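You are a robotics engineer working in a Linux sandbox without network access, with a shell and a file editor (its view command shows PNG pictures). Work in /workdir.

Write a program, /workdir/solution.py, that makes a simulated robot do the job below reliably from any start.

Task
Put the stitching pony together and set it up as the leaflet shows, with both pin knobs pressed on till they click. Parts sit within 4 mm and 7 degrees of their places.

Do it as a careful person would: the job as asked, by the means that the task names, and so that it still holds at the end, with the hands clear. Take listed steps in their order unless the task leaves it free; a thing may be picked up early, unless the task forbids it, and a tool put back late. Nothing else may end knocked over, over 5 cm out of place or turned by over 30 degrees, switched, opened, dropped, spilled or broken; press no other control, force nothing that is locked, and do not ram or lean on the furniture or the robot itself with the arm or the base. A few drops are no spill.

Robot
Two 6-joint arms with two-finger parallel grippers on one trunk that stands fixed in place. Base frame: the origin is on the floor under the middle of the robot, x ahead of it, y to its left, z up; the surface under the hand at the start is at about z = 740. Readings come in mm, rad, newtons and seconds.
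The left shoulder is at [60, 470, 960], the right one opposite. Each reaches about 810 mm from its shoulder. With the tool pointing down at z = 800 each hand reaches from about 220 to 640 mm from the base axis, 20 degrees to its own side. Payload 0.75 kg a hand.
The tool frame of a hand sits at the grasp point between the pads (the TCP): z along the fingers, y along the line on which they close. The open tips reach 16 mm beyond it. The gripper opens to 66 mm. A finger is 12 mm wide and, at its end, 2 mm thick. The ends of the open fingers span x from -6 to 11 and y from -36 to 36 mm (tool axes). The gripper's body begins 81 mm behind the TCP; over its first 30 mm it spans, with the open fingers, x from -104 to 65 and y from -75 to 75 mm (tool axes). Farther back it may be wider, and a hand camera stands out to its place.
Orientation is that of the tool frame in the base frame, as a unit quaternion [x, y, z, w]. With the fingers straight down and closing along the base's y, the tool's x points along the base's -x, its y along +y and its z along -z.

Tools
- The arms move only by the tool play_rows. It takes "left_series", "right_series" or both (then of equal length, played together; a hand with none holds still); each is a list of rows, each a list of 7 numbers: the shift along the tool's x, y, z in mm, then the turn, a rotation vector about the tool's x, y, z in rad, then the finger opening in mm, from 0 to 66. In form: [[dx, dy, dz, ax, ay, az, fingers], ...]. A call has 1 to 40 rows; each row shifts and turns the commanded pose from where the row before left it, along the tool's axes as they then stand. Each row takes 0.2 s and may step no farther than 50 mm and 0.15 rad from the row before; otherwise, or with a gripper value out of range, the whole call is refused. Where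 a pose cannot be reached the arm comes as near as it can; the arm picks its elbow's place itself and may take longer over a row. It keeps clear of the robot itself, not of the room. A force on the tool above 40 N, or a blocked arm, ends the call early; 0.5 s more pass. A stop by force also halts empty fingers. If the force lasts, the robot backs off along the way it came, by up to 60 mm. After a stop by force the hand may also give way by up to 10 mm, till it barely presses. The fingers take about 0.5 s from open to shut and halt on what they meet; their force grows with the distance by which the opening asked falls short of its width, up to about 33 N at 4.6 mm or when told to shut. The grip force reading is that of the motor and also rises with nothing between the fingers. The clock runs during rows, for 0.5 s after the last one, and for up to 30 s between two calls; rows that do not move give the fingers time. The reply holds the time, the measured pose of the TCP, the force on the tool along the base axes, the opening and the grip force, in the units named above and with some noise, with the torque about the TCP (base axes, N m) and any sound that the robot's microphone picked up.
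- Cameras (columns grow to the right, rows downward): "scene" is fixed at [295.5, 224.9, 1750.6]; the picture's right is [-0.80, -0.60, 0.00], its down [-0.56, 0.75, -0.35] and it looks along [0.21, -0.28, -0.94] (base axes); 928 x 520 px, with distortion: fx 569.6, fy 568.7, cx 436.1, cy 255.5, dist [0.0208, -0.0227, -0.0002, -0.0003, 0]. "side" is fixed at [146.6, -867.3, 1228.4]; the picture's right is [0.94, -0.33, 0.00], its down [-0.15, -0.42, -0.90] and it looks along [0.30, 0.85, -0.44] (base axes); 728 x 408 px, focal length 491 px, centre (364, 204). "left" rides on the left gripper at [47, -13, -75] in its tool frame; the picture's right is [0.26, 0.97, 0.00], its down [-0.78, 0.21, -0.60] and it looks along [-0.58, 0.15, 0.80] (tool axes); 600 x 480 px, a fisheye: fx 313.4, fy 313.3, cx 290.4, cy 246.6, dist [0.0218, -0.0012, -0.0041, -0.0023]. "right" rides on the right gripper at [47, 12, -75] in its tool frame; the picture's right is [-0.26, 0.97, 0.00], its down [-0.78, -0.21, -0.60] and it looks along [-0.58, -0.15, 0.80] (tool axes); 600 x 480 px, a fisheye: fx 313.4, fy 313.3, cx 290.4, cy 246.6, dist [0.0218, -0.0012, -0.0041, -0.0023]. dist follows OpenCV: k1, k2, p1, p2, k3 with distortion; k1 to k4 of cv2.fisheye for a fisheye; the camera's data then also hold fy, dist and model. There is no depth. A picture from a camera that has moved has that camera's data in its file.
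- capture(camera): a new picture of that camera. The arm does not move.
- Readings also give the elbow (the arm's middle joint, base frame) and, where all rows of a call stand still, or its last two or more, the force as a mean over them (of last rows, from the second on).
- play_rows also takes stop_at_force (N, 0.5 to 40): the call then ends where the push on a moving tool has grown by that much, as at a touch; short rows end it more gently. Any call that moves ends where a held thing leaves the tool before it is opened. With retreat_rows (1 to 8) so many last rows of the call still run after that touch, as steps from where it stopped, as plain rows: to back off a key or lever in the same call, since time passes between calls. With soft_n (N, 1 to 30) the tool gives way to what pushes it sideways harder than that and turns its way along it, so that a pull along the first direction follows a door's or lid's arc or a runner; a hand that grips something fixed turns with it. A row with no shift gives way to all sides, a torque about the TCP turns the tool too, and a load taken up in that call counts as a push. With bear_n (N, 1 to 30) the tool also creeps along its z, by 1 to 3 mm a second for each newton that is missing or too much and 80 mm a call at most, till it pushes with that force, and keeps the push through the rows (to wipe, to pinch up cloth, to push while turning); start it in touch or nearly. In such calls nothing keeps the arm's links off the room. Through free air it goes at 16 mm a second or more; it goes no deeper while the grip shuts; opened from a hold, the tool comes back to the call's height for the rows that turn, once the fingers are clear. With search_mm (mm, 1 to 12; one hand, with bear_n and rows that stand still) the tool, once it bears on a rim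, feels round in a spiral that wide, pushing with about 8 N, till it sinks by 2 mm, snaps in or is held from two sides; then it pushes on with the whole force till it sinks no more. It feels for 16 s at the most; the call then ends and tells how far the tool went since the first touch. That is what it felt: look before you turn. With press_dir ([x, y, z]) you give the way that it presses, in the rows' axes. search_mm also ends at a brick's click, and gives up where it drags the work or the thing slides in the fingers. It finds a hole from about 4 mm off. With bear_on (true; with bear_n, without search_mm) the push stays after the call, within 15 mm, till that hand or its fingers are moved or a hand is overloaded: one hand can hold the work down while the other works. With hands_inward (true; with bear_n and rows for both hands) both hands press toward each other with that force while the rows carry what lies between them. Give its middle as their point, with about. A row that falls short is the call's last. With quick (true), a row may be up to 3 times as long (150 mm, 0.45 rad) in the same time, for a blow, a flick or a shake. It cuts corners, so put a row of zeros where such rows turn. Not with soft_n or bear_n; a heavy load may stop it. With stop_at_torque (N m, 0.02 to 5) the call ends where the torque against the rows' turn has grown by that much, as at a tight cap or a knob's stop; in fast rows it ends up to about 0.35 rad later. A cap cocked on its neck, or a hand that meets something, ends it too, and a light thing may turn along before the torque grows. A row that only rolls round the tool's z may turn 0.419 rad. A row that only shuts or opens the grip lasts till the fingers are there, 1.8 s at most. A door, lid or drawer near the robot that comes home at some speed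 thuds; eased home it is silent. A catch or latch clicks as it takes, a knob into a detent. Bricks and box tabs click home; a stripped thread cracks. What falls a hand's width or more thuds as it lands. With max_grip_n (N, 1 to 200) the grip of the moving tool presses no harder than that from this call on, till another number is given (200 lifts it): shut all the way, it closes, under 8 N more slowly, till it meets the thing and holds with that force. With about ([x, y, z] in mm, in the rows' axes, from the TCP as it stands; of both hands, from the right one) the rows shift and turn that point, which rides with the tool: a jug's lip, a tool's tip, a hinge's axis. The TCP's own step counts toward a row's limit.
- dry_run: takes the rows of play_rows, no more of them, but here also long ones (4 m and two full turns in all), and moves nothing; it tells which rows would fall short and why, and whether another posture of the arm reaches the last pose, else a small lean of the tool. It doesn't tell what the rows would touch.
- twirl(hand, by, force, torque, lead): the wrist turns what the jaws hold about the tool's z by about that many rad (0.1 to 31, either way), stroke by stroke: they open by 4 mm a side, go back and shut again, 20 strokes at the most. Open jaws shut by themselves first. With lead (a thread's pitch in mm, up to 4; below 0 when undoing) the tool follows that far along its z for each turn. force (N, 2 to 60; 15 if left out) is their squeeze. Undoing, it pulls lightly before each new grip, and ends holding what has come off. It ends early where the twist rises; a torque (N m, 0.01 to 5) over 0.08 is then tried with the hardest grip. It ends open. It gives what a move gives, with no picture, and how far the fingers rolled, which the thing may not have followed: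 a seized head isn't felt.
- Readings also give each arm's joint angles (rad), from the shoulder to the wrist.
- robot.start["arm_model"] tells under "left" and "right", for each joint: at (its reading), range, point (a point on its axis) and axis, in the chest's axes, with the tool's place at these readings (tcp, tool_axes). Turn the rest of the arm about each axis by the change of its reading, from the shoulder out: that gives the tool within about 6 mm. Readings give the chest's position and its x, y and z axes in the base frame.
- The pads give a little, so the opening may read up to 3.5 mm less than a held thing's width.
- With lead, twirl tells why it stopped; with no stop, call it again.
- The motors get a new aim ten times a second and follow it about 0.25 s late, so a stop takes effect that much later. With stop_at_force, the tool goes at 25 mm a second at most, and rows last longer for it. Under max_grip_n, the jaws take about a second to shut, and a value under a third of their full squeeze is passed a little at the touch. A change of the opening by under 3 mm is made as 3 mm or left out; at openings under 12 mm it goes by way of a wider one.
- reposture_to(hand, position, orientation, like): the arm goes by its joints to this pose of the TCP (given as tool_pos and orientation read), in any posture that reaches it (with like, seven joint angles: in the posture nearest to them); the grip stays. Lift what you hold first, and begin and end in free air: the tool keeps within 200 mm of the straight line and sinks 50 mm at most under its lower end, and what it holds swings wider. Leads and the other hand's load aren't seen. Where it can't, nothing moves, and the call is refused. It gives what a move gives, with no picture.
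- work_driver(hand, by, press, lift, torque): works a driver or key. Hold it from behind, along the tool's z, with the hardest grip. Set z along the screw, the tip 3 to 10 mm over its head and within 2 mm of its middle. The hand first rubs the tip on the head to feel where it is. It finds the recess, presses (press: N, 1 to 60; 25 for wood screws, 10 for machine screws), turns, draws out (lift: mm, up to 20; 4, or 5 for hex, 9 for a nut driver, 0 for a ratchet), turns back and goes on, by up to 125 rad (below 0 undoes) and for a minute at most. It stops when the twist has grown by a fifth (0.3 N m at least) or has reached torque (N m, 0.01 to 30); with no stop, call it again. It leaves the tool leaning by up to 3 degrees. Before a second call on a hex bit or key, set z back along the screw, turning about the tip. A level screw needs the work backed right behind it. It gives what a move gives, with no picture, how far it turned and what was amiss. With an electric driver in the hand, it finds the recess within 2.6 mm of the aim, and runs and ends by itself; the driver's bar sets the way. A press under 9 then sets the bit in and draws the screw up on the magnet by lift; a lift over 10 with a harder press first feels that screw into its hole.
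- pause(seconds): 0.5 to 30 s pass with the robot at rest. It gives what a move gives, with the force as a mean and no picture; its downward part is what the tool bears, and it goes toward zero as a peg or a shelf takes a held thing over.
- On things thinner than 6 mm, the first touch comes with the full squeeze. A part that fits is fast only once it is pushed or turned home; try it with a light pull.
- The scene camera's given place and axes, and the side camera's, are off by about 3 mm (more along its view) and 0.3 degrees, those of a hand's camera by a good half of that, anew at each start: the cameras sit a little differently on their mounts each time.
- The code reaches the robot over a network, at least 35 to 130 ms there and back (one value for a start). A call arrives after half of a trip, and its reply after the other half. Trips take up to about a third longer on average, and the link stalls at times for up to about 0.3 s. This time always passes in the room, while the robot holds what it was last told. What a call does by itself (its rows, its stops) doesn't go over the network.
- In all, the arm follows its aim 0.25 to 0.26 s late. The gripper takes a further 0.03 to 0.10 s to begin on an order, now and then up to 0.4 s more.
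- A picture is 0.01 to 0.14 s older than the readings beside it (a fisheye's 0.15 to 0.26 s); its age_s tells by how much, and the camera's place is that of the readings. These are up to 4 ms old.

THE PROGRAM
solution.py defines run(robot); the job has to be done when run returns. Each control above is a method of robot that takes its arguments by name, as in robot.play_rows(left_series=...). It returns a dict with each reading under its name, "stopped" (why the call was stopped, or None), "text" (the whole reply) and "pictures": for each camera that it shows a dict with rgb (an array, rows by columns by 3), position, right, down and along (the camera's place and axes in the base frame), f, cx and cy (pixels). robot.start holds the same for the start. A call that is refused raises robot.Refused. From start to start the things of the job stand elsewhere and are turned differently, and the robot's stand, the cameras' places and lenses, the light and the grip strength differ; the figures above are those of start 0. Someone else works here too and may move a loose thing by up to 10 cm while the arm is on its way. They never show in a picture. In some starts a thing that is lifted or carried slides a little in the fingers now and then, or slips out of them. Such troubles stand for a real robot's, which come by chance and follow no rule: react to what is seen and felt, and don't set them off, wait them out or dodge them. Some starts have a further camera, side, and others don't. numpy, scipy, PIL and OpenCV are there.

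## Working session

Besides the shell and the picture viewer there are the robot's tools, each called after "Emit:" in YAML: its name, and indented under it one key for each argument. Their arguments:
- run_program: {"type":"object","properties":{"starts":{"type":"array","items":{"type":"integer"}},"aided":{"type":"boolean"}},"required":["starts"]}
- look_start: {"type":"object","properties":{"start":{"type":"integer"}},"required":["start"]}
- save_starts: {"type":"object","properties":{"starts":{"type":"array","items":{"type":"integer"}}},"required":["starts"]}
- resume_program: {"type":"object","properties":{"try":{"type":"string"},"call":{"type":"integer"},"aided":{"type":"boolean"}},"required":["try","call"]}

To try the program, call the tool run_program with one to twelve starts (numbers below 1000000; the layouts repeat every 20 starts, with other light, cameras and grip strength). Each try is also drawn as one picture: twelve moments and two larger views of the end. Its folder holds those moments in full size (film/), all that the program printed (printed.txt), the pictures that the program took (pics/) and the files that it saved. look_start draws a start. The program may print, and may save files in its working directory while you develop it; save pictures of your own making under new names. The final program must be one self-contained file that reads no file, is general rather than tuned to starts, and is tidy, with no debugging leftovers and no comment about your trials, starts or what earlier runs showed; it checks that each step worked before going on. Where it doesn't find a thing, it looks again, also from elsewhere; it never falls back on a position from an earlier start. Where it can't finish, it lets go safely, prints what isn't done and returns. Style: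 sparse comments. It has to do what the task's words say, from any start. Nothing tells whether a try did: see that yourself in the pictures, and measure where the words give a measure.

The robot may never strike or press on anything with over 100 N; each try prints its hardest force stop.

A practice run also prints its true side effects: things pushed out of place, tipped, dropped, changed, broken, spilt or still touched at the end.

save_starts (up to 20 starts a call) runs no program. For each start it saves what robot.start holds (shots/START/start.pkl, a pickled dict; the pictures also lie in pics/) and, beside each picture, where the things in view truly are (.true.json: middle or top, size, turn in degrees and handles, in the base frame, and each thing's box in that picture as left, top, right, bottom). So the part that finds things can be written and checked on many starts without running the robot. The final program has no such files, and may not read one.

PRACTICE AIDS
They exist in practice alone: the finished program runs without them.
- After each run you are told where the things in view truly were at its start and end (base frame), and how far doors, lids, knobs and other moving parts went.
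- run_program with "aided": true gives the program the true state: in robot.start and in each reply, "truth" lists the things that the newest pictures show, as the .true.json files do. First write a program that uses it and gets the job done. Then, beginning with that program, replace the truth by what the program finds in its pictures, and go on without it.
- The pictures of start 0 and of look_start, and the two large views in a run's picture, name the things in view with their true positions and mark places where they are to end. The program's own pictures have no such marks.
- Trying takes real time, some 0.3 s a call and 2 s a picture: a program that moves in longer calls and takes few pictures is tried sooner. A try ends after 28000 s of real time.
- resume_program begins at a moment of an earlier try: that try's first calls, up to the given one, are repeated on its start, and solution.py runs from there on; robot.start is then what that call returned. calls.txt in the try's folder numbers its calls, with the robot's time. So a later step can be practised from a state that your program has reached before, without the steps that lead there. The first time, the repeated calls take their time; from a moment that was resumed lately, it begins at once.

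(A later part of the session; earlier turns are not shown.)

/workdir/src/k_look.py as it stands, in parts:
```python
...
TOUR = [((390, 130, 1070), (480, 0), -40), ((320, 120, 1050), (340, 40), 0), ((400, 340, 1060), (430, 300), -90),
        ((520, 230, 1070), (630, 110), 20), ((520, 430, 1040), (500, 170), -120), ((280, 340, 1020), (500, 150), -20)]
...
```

```bash
cd /workdir; cat > dev/L.sh <<'E'
#!/bin/bash
# L.sh run : the main events of a log
grep -hE "PLAN|SEATED|TROUBLE|CRASH|MEND|MISSING|HINT|FOUND|TOUR|TEXT|PRINT|== end|FINAL|STAGE|SLIDE" /workdir/runs/$1/log.txt | cut -c1-${2:-170}
E
chmod +x dev/L.sh; dev/L.sh 020_start3 900; dev/L.sh 020_start28 | head -90
```

```text
34/16 PLAN spacer (right) 4.04 grasp [-10.9 0.0 49.6] [0.4 -0.0 -0.9] 43.80
81/32   SEATED spacer (True True) [-0.2 1.1 0.3] [-1.1 -0.2 -0.2 0.2 0.1 0.1]
83/34 PLAN jaw (left) 5.05 grasp [19.3 0.0 125.6] [-1.0 0.0 -0.1] 43.80
128/50   SEATED jaw (True True) [1.0 0.0 0.3] [0.5 -0.1 1.0 -0.1 -0.3 -0.1]
130/52 PLAN jaw (left left) 31.19 grasp [26.7 0.0 150.2] [-1.0 0.0 -0.3] 43.80
136/54   TEXT None (left hand out of reach, approached as far as the arm can: row 3 (row 3: the arm would meet the robot's body; short by 6.0 mm and 0.0 rad))
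140/55   TEXT None (left hand out of reach, approached as far as the arm can: row 1 (row 1: the arm would meet the robot's body; short by 4.0 mm and 0.0 rad))
143/55   TEXT None (left hand out of reach, approached as far as the arm can: row 2 (row 2: the arm would meet the robot's body; short by 4.0 mm and 0.0 rad))
149/56 TROUBLE missed the jaw
153/58 PLAN jaw (left left) 31.14 grasp [12.0 0.0 108.0] [-1.0 0.0 -0.0] 43.80
171/62 TROUBLE missed the jaw
175/64 PLAN jaw (left left) 32.21 grasp [25.8 0.0 154.5] [-1.0 0.0 -0.1] 43.80
193/68 TROUBLE missed the jaw
197/70 PLAN jaw (left left) 31.66 grasp [11.5 0.0 69.5] [-1.0 0.0 -0.1] 43.80
215/74 TROUBLE missed the jaw
219/76 PLAN jaw (left left) 32.25 grasp [12.4 0.0 105.2] [-1.0 0.0 -0.3] 43.80
237/80 TROUBLE missed the jaw
241/82 PLAN jaw (left left) 32.60 grasp [12.0 0.0 88.0] [-1.0 0.0 -0.0] 43.80
259/86 TROUBLE missed the jaw
263/88 PLAN jaw (left left) 33.11 grasp [8.9 0.0 28.6] [-0.9 0.0 -0.5] 43.80
281/92 TROUBLE missed the jaw
285/94 PLAN jaw (left left) 33.90 grasp [9.9 0.0 52.4] [-0.9 0.0 -0.4] 43.80
303/98 TROUBLE missed the jaw
305/98 PRINT Not done: jaw, cover, cover, draw bar, washer, wedge, reel pin, reel pin, blue reel, gold reel, knob, knob, needle case, beeswax
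305/98 == end cpu 49.03 t 411.40
34/16 PLAN spacer (left) 4.04 grasp [-3.9 0.0 49.6] [0.4 0.0 -0.9] 43.80
38/20 HINT spacer True 0.86 [318.4 230.5 781.0]
40/21 FOUND spacer True 0.85 [318.4 229.6 781.0] [0.0 0.0 1.0]
40/21 PLAN spacer (left) 4.04 grasp [-3.9 0.0 49.6] [0.4 0.0 -0.9] 43.80
81/36   SEATED spacer (True True) [-0.8 0.9 2.0] [2.1 -0.8 -0.8 -0.9 -1.7 0.6]
83/38 PLAN jaw (left) 4.91 grasp [14.7 0.0 136.7] [-0.8 0.0 -0.6] 43.80
132/54   SEATED jaw (True True) [0.7 0.4 1.1] [0.3 0.1 0.7 -0.1 -0.4 -1.0]
134/56 PLAN jaw (left left) 33.33 grasp [7.7 0.0 54.7] [-0.8 0.0 -0.6] 43.80
167/67 PLAN jaw (left) 4.51 grasp [-1.8 0.0 117.2] [0.4 0.0 -0.9] 43.80
215/83   SEATED jaw (True True) [0.2 0.4 0.3] [0.0 0.4 0.1 0.1 -0.2 0.3]
217/85 PLAN cover (right) 8.63 grasp [0.6 -0.0 21.2] [0.6 -0.0 -0.8] 50.50
265/101   SEATED cover (True True) [-1.0 0.4 0.6] [-0.6 -0.4 -0.1 -0.1 -0.5 -0.2]
267/103 PLAN cover (right right) 12.94 grasp [-0.0 -17.4 29.9] [0.0 0.5 -0.9] 18.00
300/114 PLAN cover (right) 7.71 grasp [4.2 0.0 17.0] [-0.7 0.0 -0.7] 50.50
343/130   SEATED cover (True True) [-0.9 0.5 1.4] [-0.2 0.6 -0.3 -0.4 0.9 -0.7]
345/132 PLAN draw bar (right) 8.17 grasp [68.6 -0.0 -5.3] [-0.1 0.0 1.0] 33.60
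409/148   SEATED draw bar (True True) [-0.6 0.6 0.9] [-0.6 -0.5 -0.0 0.9 0.1 0.0]
411/150 PLAN washer (right left) 11.30 grasp [-3.0 0.0 27.0] [-0.0 0.0 -1.0] 39.60
442/161 PLAN washer (left) 6.08 grasp [-3.8 0.0 29.0] [0.4 -0.0 -0.9] 39.60
507/181   SEATED washer (True True) [13.8 0.9 1.9] [-0.3 1.0 -0.5 -0.1 -0.2 0.5]
514/185 MEND draw bar True 13.58 0.41 1.55
528/189 MISSING washer (0.05 nan)
535/192 MEND washer True 12.67 1.68 1.04
549/196 PLAN wedge (right left) 15.93 grasp [0.0 0.6 51.2] [-0.0 -0.8 -0.6] 16.80
554/199 PLAN wedge (right left) 15.80 grasp [0.0 4.9 52.3] [0.0 -0.6 -0.8] 16.80
585/210 PLAN wedge (left) 4.46 grasp [-4.9 0.0 58.3] [0.6 -0.0 -0.8] 19.60
650/230   SEATED wedge (True True) [3.3 0.7 0.8] [1.3 1.9 3.9 0.7 -0.4 -1.3]
658/234 MEND wedge True 3.05 0.73 0.55
673/238 PLAN reel pin (left) 4.01 grasp [3.0 0.0 48.0] [0.0 0.0 -1.0] 9.90
738/258   SEATED reel pin (True True) [0.7 0.5 0.3] [0.6 0.1 0.7 -0.2 -0.2 0.1]
740/260 PLAN reel pin (left) 4.19 grasp [-1.2 4.4 47.5] [0.0 -0.1 -1.0] 9.90
818/284   SEATED reel pin (True True) [0.5 0.3 0.2] [0.1 0.2 0.5 -0.2 -0.0 0.1]
820/286 PLAN gold reel (right) 4.85 grasp [5.4 5.4 42.7] [-0.6 -0.6 -0.6] 37
874/302   SEATED gold reel (True True) [-1.0 0.7 0.4] [0.5 0.4 -0.2 -0.2 0.0 -1.3]
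876/304 PLAN blue reel (right left) 8.70 grasp [3.0 0.0 27.5] [0.0 0.0 -1.0] 37
909/315 PLAN blue reel (left) 4.15 grasp [-3.3 -0.9 44.9] [0.5 0.1 -0.9] 37
965/331   SEATED blue reel (True True) [-0.8 1.2 0.6] [-0.8 -0.8 -0.4 -0.1 0.1 -0.8]
967/333 PLAN knob (right) 6.62 grasp [-10.2 -2.7 17.4] [0.7 0.2 -0.7] 20.90
1027/351   TEXT None (heard: snap)
1042/355   SEATED knob (True True) [1.4 0.6 1.8] [0.0 0.0 2.0 1.3 0.6 0.7]
1049/359 MEND knob True 1.15 0.52 1.47
1074/365 MEND knob True 1.28 0.45 0.08
1105/371 MEND knob True 1.32 0.34 1.10
1133/377 MEND knob True 1.25 0.49 1.39
1135/379 PLAN knob (left) 4.98 grasp [1.5 2.6 23.0] [0.0 0.0 -1.0] 20.90
1227/405   SEATED knob (True True) [1.7 1.1 1.7] [-0.7 -0.3 2.3 -0.4 -1.9 0.7]
1234/409 MEND knob True 1.32 0.94 1.55
1261/415 MEND knob True 1.17 0.47 1.07
1291/421 MEND knob True 1.25 0.57 1.53
1321/427 MEND knob True 1.34 0.61 1.46
1323/429 PLAN knob (left) 4.97 grasp [1.5 2.6 23.0] [0.0 0.0 -1.0] 20.90
1385/447   SEATED knob (True True) [1.9 1.9 1.6] [-1.6 -0.2 2.5 -0.8 -1.7 0.9]
1392/451 MEND knob True 1.51 1.89 0.91
1422/457 MEND knob True 1.28 0.72 0.78
1451/463 MEND knob True 1.33 0.54 1.01
1478/469 MEND knob True 1.37 0.64 1.62
1480/471 PLAN knob (left) 4.97 grasp [-2.1 2.1 23.0] [-0.0 0.0 -1.0] 20.90
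1573/497   SEATED knob (True True) [1.6 0.7 0.3] [-0.6 0.0 2.3 -0.4 -0.5 0.7]
1580/501 MEND knob True 1.42 0.76 0.26
1606/507 MEND knob True 1.35 0.60 1.56
1636/513 MEND knob True 1.36 0.37 1.42
1666/519 MEND knob True 1.15 0.38 1.76
1668/521 PLAN knob (left) 4.98 grasp [0.0 3.0 23.0] [0.0 0.0 -1.0] 20.90
1742/543   SEATED knob (True True) [2.0 1.2 1.5] [-1.4 0.5 2.7 1.1 0.5 1.0]
1749/547 MEND knob True 1.51 0.96 0.87
1777/553 MEND knob True 1.34 0.74 1.52
1806/559 MEND knob True 1.40 0.80 1.56
1836/565 MEND knob True 1.41 0.67 0.91
1838/567 PLAN knob (left) 4.96 grasp [-2.9 0.8 23.0] [-0.0 0.0 -1.0] 20.90
1965/605 TROUBLE the knob does not go in
1985/612 MISSING gold reel (nan 0.00)
1992/616 HINT gold reel False 0.02 [476.0 118.2 760.0]
1994/617 TOUR gold reel 0.08
2023/631 FOUND gold reel False 0.13 [476.0 118.2 788.8] [-0.0 -0.0 1.0]
2025/633 HINT knob True 0.75 [395.4 126.6 750.9]
2027/634 FOUND knob True 0.62 [395.8 128.8 750.9] [0.5 -0.7 -0.5]
2030/636 HINT gold reel False 0.03 [476.0 118.2 760.0]
2032/637 TOUR gold reel 0.29
2061/651 FOUND gold reel True 0.94 [394.1 158.3 759.1] [0.0 1.0 -0.0]
2063/653 PLAN gold reel (left) 4.28 grasp [0.0 10.6 39.4] [-0.0 -0.7 -0.7] 37
2129/673   SEATED gold reel (False False) [17.0 2.7 1.4] [2.3 2.3 17.6 1.1 0.1 -0.4]
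2139/679 HINT gold reel False 0.04 [477.7 116.4 760.0]
2141/680 TOUR gold reel 0.23
2170/694 FOUND gold reel True 0.83 [389.3 152.9 759.0] [0.3 -1.0 0.0]
2170/694 PLAN gold reel (left) 4.34 grasp [1.6 -6.1 43.6] [-0.2 0.7 -0.7] 37
2237/714   SEATED gold reel (True True) [16.2 0.8 4.5] [0.7 0.2 16.6 2.4 -2.5 -0.0]
2239/716 MISSING knob (nan 0.08)
2247/720 HINT knob False 0.28 [395.8 128.8 760.0]
2249/721 TOUR knob 0.00
2278/735 FOUND knob True 0.58 [637.0 504.2 749.0] [-0.0 0.0 1.0]
```

```bash
cd /workdir && wc -l src/*.py dev/*.py && ls
```

```text
   320 src/a_geom.py
   152 src/b_parts.py
    86 src/c_robot.py
   140 src/d_view.py
   189 src/e_fit.py
   319 src/f_world.py
   261 src/g_find.py
   181 src/h_arm.py
   226 src/i_plan.py
    80 src/j_route.py
   120 src/k_look.py
   244 src/l_handle.py
   143 src/z_main.py
    18 dev/P.py
    37 dev/armfit.py
    70 dev/ba.py
    10 dev/build.py
    30 dev/col.py
    27 dev/col2.py
    10 dev/col3.py
     6 dev/ed.py
    34 dev/exp_grasp.py
    16 dev/exp_leaf.py
    48 dev/exp_step.py
    21 dev/f1.py
    23 dev/f2.py
     6 dev/f3.py
    62 dev/fit1.py
    39 dev/fit2.py
    47 dev/fit3.py
    24 dev/fit4.py
    13 dev/fit5.py
    26 dev/fit6.py
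    30 dev/fitfinger.py
    25 dev/fric.py
    88 dev/kin.py
    63 dev/par.py
    13 dev/show.py
    44 dev/sv.py
    14 dev/t1.py
    10 dev/t10.py
    16 dev/t11.py
    17 dev/t12.py
    20 dev/t13.py
    14 dev/t14.py
    38 dev/t2.py
     8 dev/t3.py
    17 dev/t4.py
    11 dev/t5.py
    11 dev/t6.py
    12 dev/t7.py
    26 dev/t8.py
    25 dev/t9.py
    65 dev/wrap.py
    34 dev/zoom.py
  3629 total
dev
pics
runs
shots
solution.py
src
start0
v
```

```bash
cd /workdir && cat src/a_geom.py src/b_parts.py src/c_robot.py
```

```text
"""Assembles the stitching pony: model-based tracking of all parts, regrasp planning, compliant insertion."""
import functools
import itertools

import cv2
import numpy as np
from scipy.sparse.csgraph import dijkstra
from scipy.spatial import ConvexHull
from scipy.spatial.transform import Rotation

DEG = np.pi / 180
HANDS = ('left', 'right')
TABLE = 740.0
EX, EY, EZ = np.eye(3)


# ---------------------------------------------------------------- poses

def norm(v, axis=-1):
    return np.linalg.norm(v, axis=axis)


def unit(v):
    v = np.asarray(v, float)
    return v / (np.linalg.norm(v, axis=-1, keepdims=True) + 1e-12)


def skew(v):
    return np.array([[0, -v[2], v[1]], [v[2], 0, -v[0]], [-v[1], v[0], 0]], float)


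def rot(v):
    return cv2.Rodrigues(np.asarray(v, float))[0]


def rotvec(R):
    return Rotation.from_matrix(R[:3, :3]).as_rotvec()


def angle(R):
    return np.arccos(np.clip((np.trace(R[:3, :3]) - 1) / 2, -1, 1))


def rx(a):
    return rot(EX * a)


def ry(a):
    c, s = np.cos(a), np.sin(a)
    return np.array([[c, 0, s], [0, 1, 0], [-s, 0, c]])


def rz(a):
    c, s = np.cos(a), np.sin(a)
    return np.array([[c, -s, 0], [s, c, 0], [0, 0, 1]])


def turn_onto(a, b):
    """The smallest rotation that takes direction a to direction b."""
    a, b = unit(a), unit(b)
    c = np.cross(a, b)
    if norm(c) < 1e-9:
        return np.eye(3) if a @ b > 0 else rot(unit(np.cross(a, [.3, .5, .8])) * np.pi)
    return rot(unit(c) * np.arctan2(norm(c), a @ b))


def pose(p=(0, 0, 0), R=None):
    T = np.eye(4)
    T[:3, 3] = p
    if R is not None:
        T[:3, :3] = R
    return T


def inv(T):
    return pose(-T[:3, :3].T @ T[:3, 3], T[:3, :3].T)


def apply(T, P):
    return np.asarray(P, float) @ T[:3, :3].T + T[:3, 3]


def shifted(T, d):
    return pose(T[:3, 3] + d, T[:3, :3])


def nudge(T, d):
    """T moved by the shift d[:3] and the turn d[3:], both in its own axes."""
    return T @ pose(d[:3], rot(d[3:]))


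def between(A, B):
    D = inv(A) @ B
    return np.r_[D[:3, 3], rotvec(D)]


def blend(A, B, t):
    return nudge(A, between(A, B) * t)


def adjoint(T):
    """Takes a small motion of frame T, in its own axes, to the same motion of the parent frame."""
    A = np.zeros((6, 6))
    A[:3, :3] = A[3:, 3:] = T[:3, :3]
    A[:3, 3:] = skew(T[:3, 3]) @ T[:3, :3]
    return A


# ---------------------------------------------------------------- solids

class Piece:
    """A convex solid; without a material it is cut out of the others."""

    def __init__(self, verts, mat=None):
        self.verts, self.mat = np.array(verts, float), mat
        planes = []
        self.hull = ConvexHull(self.verts)
        for e in self.hull.equations:
            if not any(np.abs(e - q).max() < 1e-5 for q in planes):
                planes.append(e)
        self.planes = np.array(planes)
        on = np.abs(self.verts @ self.planes[:, :3].T + self.planes[:, 3]) < 1e-4
        shared = on.astype(int) @ on.T
        self.edges = [(i, j, *np.flatnonzero(on[i] & on[j])[:2]) for i, j in zip(*np.nonzero(np.triu(shared, 1) >= 2))]


def span(r):
    return (-r / 2, r / 2) if np.isscalar(r) else r


def box(x, y, z, mat=None):
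    return Piece(list(itertools.product(span(x), span(y), span(z))), mat)


def stack(levels, mat=None, axis=2):
    """The hull of rectangles (height, extent, extent) set along an axis."""
    verts = [(a, b, h) for h, u, v in levels for a in span(u) for b in span(v)]
    return Piece(np.roll(verts, axis - 2, axis=1), mat)


def lathe(profile, mat=None, at=(0, 0), sides=28):
    t = np.arange(sides) * 2 * np.pi / sides
    k = 2 / (1 + np.cos(np.pi / sides))
    return Piece([(at[0] + k * r * np.cos(a), at[1] + k * r * np.sin(a), z) for z, r in profile for a in t], mat)


def cylinder(r, z0, z1, mat=None, at=(0, 0)):
    return lathe([(z0, r), (z1, r)], mat, at)


class Shape:
    """Convex pieces less cut-outs, with points sampled along the edges that result."""

    def __init__(self, *pieces, step=1.5):
        self.pieces = pieces
        self.planes = np.vstack([p.planes for p in pieces])
        self.first = np.cumsum([0] + [len(p.planes) for p in pieces[:-1]])
        self.solid = np.array([p.mat is not None for p in pieces])
        self.mats = np.array([-1 if p.mat is None else p.mat for p in pieces])
        self.verts = np.vstack([p.verts for p in pieces if p.mat is not None])
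        self.lo, self.hi = self.verts.min(0), self.verts.max(0)
        self.middle = (self.lo + self.hi) / 2
        self.radius = norm(self.verts - self.middle).max()
        self.hull = self.verts[ConvexHull(self.verts).vertices]
        self._sample_edges(step)
        self._sample_faces()

    def _sample_faces(self, count=1500):
        corners = np.vstack([p.verts[p.hull.simplices] for p in self.pieces])
        normals = np.vstack([p.hull.equations[:, :3] * (-1 if p.mat is None else 1) for p in self.pieces])
        area = np.cumsum(norm(np.cross(corners[:, 1] - corners[:, 0], corners[:, 2] - corners[:, 0]))) / 2
        u = np.arange(count)[:, None] * [.8191725, .6710436, .5497005] % 1 + 1e-6
        k, r = np.searchsorted(area, u[:, 0] * area[-1] * .99999), np.sqrt(u[:, 1])
        P = (corners[k] * np.c_[1 - r, r * (1 - u[:, 2]), r * u[:, 2]][:, :, None]).sum(1)
        keep = (self.distance(P + .1 * normals[k]) > 0) & (self.distance(P - .1 * normals[k]) < 0)
        self.face, self.face_normal, self.area = P[keep], normals[k][keep], area[-1] * keep.mean()
        depth = self._depths(self.face - .1 * self.face_normal)
        self.face_mat = self.mats[np.where(self.solid, depth, np.inf).argmin(1)]
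        self.centre = self.face.mean(0)

    def _sample_edges(self, step):
        rows = []
        for k, p in enumerate(self.pieces):
            sign = 1 if self.solid[k] else -1
            for e, (i, j, f, g) in enumerate(p.edges):
                a, b = p.verts[i], p.verts[j]
                n = max(1, int(norm(b - a) / step))
                for m in range(n):
                    t = (m + .5) / n
                    rows.append([*(a + t * (b - a)), *unit(b - a), *(sign * p.planes[f, :3]), *(sign * p.planes[g, :3]),
                                 norm(b - a) / n, k, e, t])
        rows = np.array(rows)
        P, tangent, n1, n2 = np.split(rows[:, :12], 4, axis=1)
        around = (np.arange(24) + .37) * np.pi / 12
        ring = n1[:, None] * np.cos(around)[:, None] + np.cross(tangent, n1)[:, None] * np.sin(around)[:, None]
        inside = self.distance((P[:, None] + .05 * ring).reshape(-1, 3)).reshape(len(P), 24) < 0
        count = inside.sum(1)
        smooth = (n1 * n2).sum(1) > np.cos(20 * DEG)
        keep = (count > 0) & (count < 24) & (smooth | (count != 12))
        keep[keep] = np.isin(np.arange(keep.sum()), np.unique(P[keep].round(2), axis=0, return_index=True)[1])
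        self.points, self.tangent, self.n1, self.n2 = P[keep], tangent[keep], n1[keep], n2[keep]
        self.origin, self.gap = rows[keep, 13:], rows[keep, 12]
        self.smooth = (smooth & (np.abs(count - 12) <= 2))[keep]
        self.outward = -unit((ring * inside[:, :, None]).sum(1))[keep]
        self.crease = np.abs(count[keep] - 12) * 15
        self.sharpness = np.cos(count[keep] * np.pi / 24)
        self.hollow = count[keep] > 13
        self.rank = (np.arange(keep.sum()) * .6180339887) % 1
        skin = self.points[~self.hollow]
        self.skin = np.vstack([self.hull, skin[np.unique((skin / 3.5).round(), axis=0, return_index=True)[1]]])

    def _depths(self, P):
        return np.maximum.reduceat(P @ self.planes[:, :3].T + self.planes[:, 3], self.first, axis=1)

    def distance(self, P):
        """Signed distance of points from the solid; a lower bound near its edges."""
        d = self._depths(P)
        out = d[:, self.solid].min(1)
        return out if self.solid.all() else np.maximum(out, -d[:, ~self.solid].min(1) + 1e-3)

    def rests(self):
        """The poses, on a floor at height 0, in which it stays."""
        hull, found = ConvexHull(self.hull), []
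        for e in hull.equations:
            if not any(T[2, :3] @ e[:3] < -.999 for T in found):
                T = pose((0, 0, -e[3]), turn_onto(e[:3], -EZ))
                foot, centre = apply(T, self.hull), apply(T, self.centre)
                foot = cv2.convexHull(np.float32(foot[foot[:, 2] < .02, :2]))
                if cv2.pointPolygonTest(foot, (float(centre[0]), float(centre[1])), True) > .03 * centre[2]:
                    found.append(shifted(T, -centre * [1, 1, 0]))
        return found

    def cast(self, origin, dirs):
        """Range and material of the first hit along each ray; inf and -1 for a miss."""
        slope = (dirs @ self.planes[:, :3].T).astype(np.float32)
        slope[np.abs(slope) < 1e-7] = 1e-7
        t = -(self.planes[:, :3] @ origin + self.planes[:, 3]).astype(np.float32) / slope
        enter = np.maximum(np.maximum.reduceat(np.where(slope < 0, t, -1e6), self.first, axis=1), 0)
        leave = np.minimum.reduceat(np.where(slope > 0, t, 1e6), self.first, axis=1)
        hit = enter < leave
        if self.solid.all():
            depth = np.where(hit, enter, np.inf)
            k = depth.argmin(1)
            depth = depth.min(1)
            return depth, np.where(np.isfinite(depth), self.mats[k], -1)
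        depth = np.where(hit, np.where(self.solid, enter, leave), np.inf)
        probe = depth[:, :, None] + .03
        within = (enter[:, None] < probe) & (probe < leave[:, None])
        depth[~within[:, :, self.solid].any(2) | within[:, :, ~self.solid].any(2)] = np.inf
        k, rays = depth.argmin(1), np.arange(len(dirs))
        mat = self.mats[(within[rays, k] & self.solid).argmax(1)]
        depth = depth[rays, k]
        return depth, np.where(np.isfinite(depth), mat, -1)


def cast(bodies, origin, dirs):
    """Range, body number and material that rays meet first among (shape, pose) pairs."""
    depth, who, mat = np.full(len(dirs), np.inf), np.full(len(dirs), -1), np.full(len(dirs), -1)
    for k, (shape, T) in enumerate(bodies):
        to = apply(T, shape.middle) - origin
        reach = to @ to - shape.radius ** 2
        rays = np.flatnonzero(dirs @ to > np.sqrt(reach)) if reach > 0 else np.arange(len(dirs))
        if len(rays):
            d, m = shape.cast(apply(inv(T), origin), dirs[rays] @ T[:3, :3])
            nearer = d < depth[rays]
            rays = rays[nearer]
            depth[rays], who[rays], mat[rays] = d[nearer], k, m[nearer]
    return depth, who, mat


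# ---------------------------------------------------------------- lenses

class Lens:
    def __init__(self, picture):
        self.f = np.array([picture['f'], picture.get('fy', picture['f'])], float)
        self.c = np.array([picture['cx'], picture['cy']], float)
        self.k = np.r_[np.array(picture.get('dist', ()), float), np.zeros(5)][:5]
        self.fisheye = picture.get('model') == 'fisheye'
        self.size = np.array(picture['rgb'].shape[1::-1])
        u, v = np.arange(self.size[0]), np.arange(self.size[1])[:, None]
        self.field = (u > 1) & (u < self.size[0] - 2) & (v > 1) & (v < self.size[1] - 2)
        if self.fisheye:
            self.field &= np.hypot(u - self.c[0], v - self.c[1]) < self.f[0]

    def project(self, P):
        k, x, y, z = self.k.tolist(), P[..., 0], P[..., 1], P[..., 2]
        if self.fisheye:
            r = np.sqrt(x * x + y * y) + 1e-6
            a = np.minimum(np.arctan2(r, z), 1.45)
            s = a * a
            g = a * (1 + s * (k[0] + s * (k[1] + s * (k[2] + s * k[3])))) / r
            x, y = x * g, y * g
        else:
            x, y = x / np.maximum(z, 1.), y / np.maximum(z, 1.)
            s = np.minimum(x * x + y * y, 1.5)
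            g = 1 + s * (k[0] + s * (k[1] + s * k[4])) + 2 * (k[2] * y + k[3] * x)
            x, y = x * g + k[3] * s, y * g + k[2] * s
        return np.stack([x * float(self.f[0]) + float(self.c[0]), y * float(self.f[1]) + float(self.c[1])], -1)

    def rays(self, pixels):
        k, m = self.k, (np.asarray(pixels, float).reshape(-1, 2) - self.c) / self.f
        if self.fisheye:
            r = a = np.minimum(norm(m), 1.35) + 1e-9
            for _ in range(4):
                s = a * a
                a = r / (1 + s * (k[0] + s * (k[1] + s * (k[2] + s * k[3]))))
            return np.c_[unit(m) * np.sin(a)[:, None], np.cos(a)]
        P = np.c_[m, np.ones(len(m))]
        for _ in range(4):
            P[:, :2] += m - (self.project(P) - self.c) / self.f
        return unit(P)

    def sees(self, pixels, margin=3):
        ok = ((pixels >= margin) & (pixels < self.size - 1 - margin)).all(-1)
        return ok & (norm((pixels - self.c) / self.f) < 1.0) if self.fisheye else ok


def camera_pose(picture):
    u, _, vt = np.linalg.svd(np.array([picture['right'], picture['down'], picture['along']], float).T)
    return pose(picture['position'], u @ vt)
# ---------------------------------------------------------------- the kit

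WALNUT, BEECH, RED, BLACK, STEEL, CREAM, BLUE, GOLD, ORANGE, YELLOW, GREEN, BENCH = range(12)

# Clouds of (r, b, g) = log of (red/green, blue/green, green) against the bench: mean, spread, slopes r:g, b:g, b:r.
COLOURS = {
    WALNUT: [((.32, -.23, -1.14), (.07, .04, .24), (-.01, .00, -.88)),
             ((.27, -.15, -.53), (.04, .03, .13), (-.10, -.01, -.84))],
    BEECH: [((.27, -.37, -.50), (.05, .05, .25), (-.05, -.02, -1.11)),
            ((.22, -.30, .07), (.03, .04, .10), (-.07, .02, -.68)),
            ((.12, -.26, .09), (.07, .04, .09), (-.02, .00, -.31))],
    RED: [((.79, -.12, -1.48), (.12, .04, .19), (-.07, .03, -.23)),
          ((.77, -.08, -.80), (.09, .03, .12), (-.41, .01, -.27))],
    BLACK: [((.05, -.03, -1.44), (.04, .04, .22), (-.07, .02, -.35)),
            ((.02, .01, -.80), (.03, .03, .23), (-.05, .02, -.37))],
    CREAM: [((.00, -.04, .31), (.05, .04, .10), (.10, -.19, -.83))],
    BLUE: [((-.22, .34, -1.15), (.08, .04, .15), (.03, -.09, -.68))],
    GOLD: [((.27, -.91, -.63), (.03, .16, .14), (.06, -.09, -4.04))],
    ORANGE: [((.62, -.48, -.84), (.07, .06, .18), (.10, -.07, -1.58)),
             ((.49, -.38, -.24), (.10, .09, .13), (-.41, .19, -.77))],
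    YELLOW: [((.19, -.64, -.41), (.03, .06, .21), (-.03, -.14, -1.25)),
             ((.06, -.45, .25), (.08, .07, .10), (.00, -.16, -1.40))],
    GREEN: [((-.19, -.19, -.73), (.06, .06, .28), (.07, .06, .49)),
            ((-.21, -.16, -.19), (.04, .03, .09), (.01, .00, .33))],
    BENCH: [((.01, -.01, -.48), (.06, .04, .23), (.06, -.06, -.88)),
            ((.00, .00, -.04), (.02, .02, .11), (.01, -.02, -.19))],
}


def about(middle, width):
    return middle - width / 2, middle + width / 2


def grid(x, y, z):
    return np.array(list(itertools.product(np.atleast_1d(x), np.atleast_1d(y), np.atleast_1d(z))), float)


class Kind:
    """A sort of thing: its shape, the half turns that leave it the same, and pinches as (axis, width, middles)."""

    def __init__(self, name, shape, halves=(), pinches=(), turned=False, leans=False):
        self.name, self.shape, self.pinches, self.turned, self.leans = name, shape, pinches, turned, leans
        self.fixture = not pinches
        turns = [np.eye(3)] + [rot(axis * np.pi) for axis in halves]
        self.alike = np.array([self.about_middle(R) for R in turns])
        if turned:
            self.alike = np.array([S @ pose(R=rz(a)) for S in self.alike for a in np.arange(24) * np.pi / 12])
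        self.mats = np.unique(shape.face_mat)
        self.rests = []
        for T in [pose(-shape.centre * [1, 1, 0])] + shape.rests():
            if all((S[:3, :3] @ T[2, :3]) @ U[2, :3] < .985 for U in self.rests for S in self.alike):
                self.rests.append(T)

    def about_middle(self, R):
        return pose(self.shape.middle - R @ self.shape.middle, R)

    def apart(self, A, B):
        """Distance and angle between two poses, allowing for the symmetries."""
        D = inv(A) @ B @ self.alike
        cosine = D[:, 2, 2] if self.turned else (np.trace(D[:, :3, :3], axis1=1, axis2=2) - 1) / 2
        return norm(apply(A, self.shape.middle) - apply(B, self.shape.middle)), np.arccos(np.clip(cosine.max(), -1, 1))


def jaw_section(*corners):
    return Piece([(x, y, z) for x, z in corners for y in span(43.8)], BEECH)


def bar_handle():
    outline = [(31.5, 16.8)] + [(75.5 + 12 * np.sin(a), 4.8 + 12 * np.cos(a)) for a in np.linspace(0, np.pi / 2, 6)]
    return Piece([(x, side * y, z) for x, y in outline for side in (1, -1) for z in (.1, 13.9)], BEECH)


def reel(name, thread):
    shape = Shape(cylinder(19, 0, 3, CREAM), cylinder(17.8, 3, 46, thread), cylinder(19, 46, 49, CREAM),
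                  cylinder(5.5, 0, 49))
    return Kind(name, shape, [EX], [(EY, 37, grid(0, 0, (24.5, 33)))], turned=True)


BASE = Kind('base', Shape(
    box(320, 110, (1.5, 23.8), WALNUT), box(91.4, 71.7, (23.8, 41.6), WALNUT), box(15.5, 31.5, (28.5, 41.6)),
    *[box(about(x, 17.5), 45.5, (13.5, 41.6)) for x in (-24, 24)],
    *[cylinder(7.6, 7.5, 23.8, at=(-128, y)) for y in (-28, 28)],
    cylinder(9.7, 7.5, 23.8, at=(126, 27)), box(about(126, 35.7), about(-26, 23.7), (16.6, 23.8))))
SPACER = Kind('spacer', Shape(
    box(31, 43.8, (12, 81.8), WALNUT), box(13.6, 29.7, (.2, 12), WALNUT), box(31, 22, about(48, 16.1))),
    [EZ], [(EY, 43.8, grid((-7, 0, 7), 0, (30, 48, 68))), (EX, 31, grid(0, (-10, 0, 10), (26, 69)))], leans=True)
JAW = Kind('jaw', Shape(
    jaw_section((-8, .6), (8, .6), (8, 112), (-8, 112)), jaw_section((8, 112), (-8, 112), (9, 142), (19.7, 142)),
    jaw_section((9, 142), (19.7, 142), (9, 167.3), (19.7, 167.3)), box(16, 21.9, about(64, 16))),
    [], [(EY, 43.8, np.vstack([grid(0, 0, (20, 45, 65, 85, 105)), [(7, 0, 127), (14.3, 0, 150)]])),
         (EX, 16, grid(0, (-12, 0, 12), (20, 42, 86, 102))), (EX, 10.7, grid(14.3, (-12, 0, 12), 155))], leans=True)
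COVER = Kind('cover', Shape(box(18, 50.5, (0, 22.6), RED), box(12.6, 45.6, (0, 19.3))),
             [EZ], [(EY, 50.5, grid(0, 0, (12, 17))), (EX, 18, grid(0, (-14, 0, 14), (12, 18)))])
BAR = Kind('draw bar', Shape(
    bar_handle(), stack([(-87.5, 13.7, about(7, 8.4)), (-80.9, 19.8, (0, 14)), (31.5, 19.8, (0, 14))], BEECH, axis=0),
    box((-63.8, -44.3), 9, (0, 14))),
    [EX], [(EY, 33.6, grid((42, 56, 70), 0, 7)), (EY, 19.8, grid((-25, 0, 20), 0, 7)),
           (EZ, 13.8, grid((45, 72), (-8, 0, 8), 7))])
WASHER = Kind('washer', Shape(box(11.8, 39.6, (0, 33.6), BLACK), box(11.8, 22.4, about(16.8, 16.3))),
              [EX, EY, EZ], [(EY, 39.6, grid((-2, 0), 0, (16.8, 24))), (EX, 11.8, grid(0, (-10, 0, 10), 29)),
                             (EZ, 33.6, grid(0, (0, 10), 16.8))])
WEDGE = Kind('wedge', Shape(box(16.8, 19.6, (30.2, 55.6), WALNUT), stack([(0, 9, 8), (30.2, 17.2, 8)], WALNUT)),
             [EZ], [(EY, 19.6, grid(0, 0, (41, 47))), (EX, 16.8, grid(0, 0, (41, 47)))])
PIN = Kind('reel pin', Shape(cylinder(7, 0, 16, STEEL), lathe([(16, 4.95), (75.8, 4.95), (77.3, 3.45)], STEEL)),
           [], [(EY, 9.9, grid(0, 0, (36, 50, 64)))], turned=True)
BLUE_REEL, GOLD_REEL = reel('blue reel', BLUE), reel('gold reel', GOLD)
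KNOB = Kind('knob', Shape(lathe([(0, 10.45), (12.7, 10.45), (16.4, 8.3), (18, 2)], BLACK), cylinder(5.2, 0, 11)),
            [], [(EY, 20.9, grid(0, 0, (8, 11)))], turned=True)
NEEDLE_CASE = Kind('needle case', Shape(lathe([(0, 8.9), (59.8, 8.9), (62, 7.5)], ORANGE)),
                   [], [(EY, 17.8, grid(0, 0, (34, 48)))], turned=True)
WAX = Kind('beeswax', Shape(box(33.5, 21.5, (0, 23.4), YELLOW)),
           [EX, EY, EZ], [(EY, 21.5, grid(0, 0, (12, 17))), (EX, 33.5, grid(0, 0, (12, 17))),
                          (EZ, 23.4, grid(0, (0, 5), 11.7))])
RACK = Kind('rack', Shape(box(230, 71.7, (0, 24), GREEN),
                          *[box(about(x, w), 18.3, (7, 24)) for x, w in ((78, 46.3), (0, 46.3), (-78, 32.3))]))
TRAY = Kind('pin tray', Shape(box(190, 52, (0, 24), GREEN), box(about(72, 15.3), 9.7, (7, 24)),
                              *[cylinder(r, 7, 24, at=(x, 0)) for x, r in ((-72, 8), (-26, 8), (22, 10))]))
TRAY_PINS = (pose((-72, 0, 7)), pose((-26, 0, 7)))
UNKNOWN = Shape(cylinder(90, 0, 120, BLACK), step=8)
LEAFLET = Kind('leaflet', Shape(stack([(3, (0, 4), 420), (263, (147, 151), 420)], CREAM), step=4))


class Seat:
    """Where a part goes, in the base's frame; it comes in over the travel against out, and is guided by its host."""

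    def __init__(self, kind, T, travel, host=None, out=EZ, straddle=0.):
        self.kind, self.T, self.travel, self.host, self.out, self.straddle = kind, T, travel, host, unit(out), straddle
        self.thing, self.clicked, self.troubles, self.mends = None, kind is not KNOB, 0, 0

    def place(self, base, s=0.):
        """The part's pose in the room when it still has s to go."""
        T = shifted(self.T, self.out * s)
        return self.host.thing.pose @ inv(self.host.T) @ T if self.host and self.host.thing else base.pose @ T

    def gauge(self, base, T):
        """How far a part at T has to go, how far it is off to the side, and by what angle."""
        home, middle = self.place(base), self.kind.shape.middle
        d, out = apply(T, middle) - apply(home, middle), base.pose[:3, :3] @ self.out
        return d @ out, norm(np.cross(d, out)), self.kind.apart(home, T)[1]


def leaflet_steps():
    jaws = [Seat(JAW, pose((-24, 0, 13.6)), 28), Seat(JAW, pose((24, 0, 13.6), rz(np.pi)), 28)]
    bar = Seat(BAR, pose((.8, 0, 70)), 119, out=EX)
    pins = [Seat(PIN, pose((-128, y, 8)), 16) for y in (28, -28)]
    return [[Seat(SPACER, pose((0, 0, 29.6)), 12)], jaws,
            [Seat(COVER, jaw.T @ pose((14.4, 0, 148.2)), 20, jaw) for jaw in jaws], [bar],
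            [Seat(WASHER, pose((-38.2, 0, 60.2)), 55, bar, -EX, 28)],
            [Seat(WEDGE, pose((-54, 0, 53.6)), 30, bar, (-.05, 0, 1))], pins,
            [Seat(kind, pin.T @ pose(EZ * 16.3), 61, pin, straddle=22) for kind, pin in zip((BLUE_REEL, GOLD_REEL), pins)],
            [Seat(KNOB, pin.T @ pose(EZ * 66.3), 11, pin) for pin in pins],
            [Seat(NEEDLE_CASE, pose((126, 27, 7.5)), 16.5), Seat(WAX, pose((126, -26, 16.6)), 7.5)]]
# ---------------------------------------------------------------- the robot's build

UPPER_ARM = np.array([59.55, 0, 300])
FOREARM, HAND_LENGTH = 300., 199.7
JOINT_LOW = np.array([-2.6, -1.7, .42, -2.95, .22, -2.95])
JOINT_HIGH = np.array([2.6, 1.225, 2.9, 2.95, 2.05, 2.95])
OPEN = 66.
TIP, PAD = np.array([3.8, 0, 16.1]), np.array([3., 0, 9])
COMPLIANCE = np.array([2.9, 2.9, 2.4, 9, 9, 9]) * 1e-6


def spin(axis, a):
    R = np.zeros(np.shape(a) + (3, 3))
    i, j = (axis + 1) % 3, (axis + 2) % 3
    R[..., axis, axis], R[..., i, i], R[..., j, j] = 1, np.cos(a), np.cos(a)
    R[..., j, i], R[..., i, j] = np.sin(a), -np.sin(a)
    return R


def poses(p, R):
    T = np.zeros(np.shape(R)[:-2] + (4, 4))
    T[..., :3, :3], T[..., :3, 3], T[..., 3, 3] = R, p, 1
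    return T


def links(q):
    """Poses of upper arm, forearm and tool as seen from the shoulder, for any number of postures."""
    a = np.moveaxis(np.asarray(q, float), -1, 0)
    upper = spin(2, a[0]) @ spin(1, a[1])
    fore = upper @ spin(1, a[2])
    tool = fore @ spin(2, a[3]) @ spin(1, a[4]) @ spin(2, a[5])
    elbow = upper @ UPPER_ARM
    return poses(0, upper), poses(elbow, fore), poses(elbow + fore[..., 2] * FOREARM + tool[..., 2] * HAND_LENGTH, tool)


def posture(T):
    """Joint angles for tool poses seen from the shoulder; out of reach, the elbow comes out straight."""
    x, y, z = np.moveaxis(T[..., :3, 3] - T[..., :3, 2] * HAND_LENGTH, -1, 0)
    upper, lean, r = norm(UPPER_ARM), np.arctan2(UPPER_ARM[0], UPPER_ARM[2]), np.hypot(x, y)
    bend = np.arccos(np.clip((r * r + z * z - upper ** 2 - FOREARM ** 2) / (2 * upper * FOREARM), -1, 1))
    yaw = np.arctan2(y, x)
    lift = np.arctan2(r, z) - np.arctan2(FOREARM * np.sin(bend), upper + FOREARM * np.cos(bend)) - lean
    M = spin(1, -(lift + bend + lean)) @ spin(2, -yaw) @ T[..., :3, :3]
    return np.stack([yaw, lift, bend + lean, np.arctan2(M[..., 1, 2], M[..., 0, 2]),
                     np.arccos(np.clip(M[..., 2, 2], -1, 1)), np.arctan2(M[..., 2, 1], -M[..., 2, 0])], -1)


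def slack(q):
    return np.minimum(q - JOINT_LOW, JOINT_HIGH - q).min(-1)


def tool_jacobian(q):
    """Small motion of the tool, in its own axes, for each joint."""
    upper, fore, tool = links(q)
    wrist = apply(tool, -EZ * HAND_LENGTH)
    axes = np.array([EZ, upper[:3, 1], upper[:3, 1], fore[:3, 2], fore[:3, :3] @ rz(q[3])[:, 1], tool[:3, 2]])
    arms = tool[:3, 3] - np.array([np.zeros(3), np.zeros(3), fore[:3, 3], wrist, wrist, wrist])
    return np.hstack([np.cross(axes, arms) @ tool[:3, :3], axes @ tool[:3, :3]]).T


def camera_mount(hand):
    side = 1 if hand == 'left' else -1
    along = unit([-.577, side * .1527, .8024])
    down = unit(np.cross(along, [side * .256, .9667, 0]))
    return pose((47.15, -side * 12.45, -75.4), np.c_[np.cross(down, along), down, along])


def finger(side, extra=0.):
    """One finger, grown by extra, with its pad's plane at y = 0."""
    def across(a, b):
        return side * (a - extra), side * (b + extra)
    blade = stack([(16.1 + extra, (-1.3 - extra, 9 + extra), across(.05, .55)),
                   (-46, (-23 - extra, 20.9 + extra), across(5.9, 29.6))], BLACK)
    return Shape(blade, box((-24 - extra, 27.7 + extra), across(6, 27), (-83, -44 + extra), BLACK))


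FINGERS = {side: finger(side) for side in (1, -1)}
FINGER_SHADOWS = {side: finger(side, 2.) for side in (1, -1)}
PALM = Shape(box((-32, 22), 150, (-106, -81), BLACK), box((-36, 32), 76, (-225, -106), BLACK),
             box((-110, -32), 48, (-146, -98), BLACK), box((22, 65), 50, (-106, -76), BLACK), step=3)
UPPER_LINK = Shape(box((-38, 38), 80, (-60, 330), BLACK), box((0, 100), 90, (255, 340), BLACK), step=6)
FORE_LINK = Shape(box(70, 84, (-40, 325), BLACK), step=6)
PLATFORM = Shape(box((-100, 182), 1320, (740, 800), BLACK),
                 *[box(about(60, w), about(y, w), (790, top), BLACK) for y in (-470, 470) for w, top in ((170, 885), (100, 1000))],
                 step=12)
PARK = {'left': np.array([.3, -.6, 1.9, 0, 1.5, 0]), 'right': np.array([-.3, -.6, 1.9, 0, 1.5, 0])}
```

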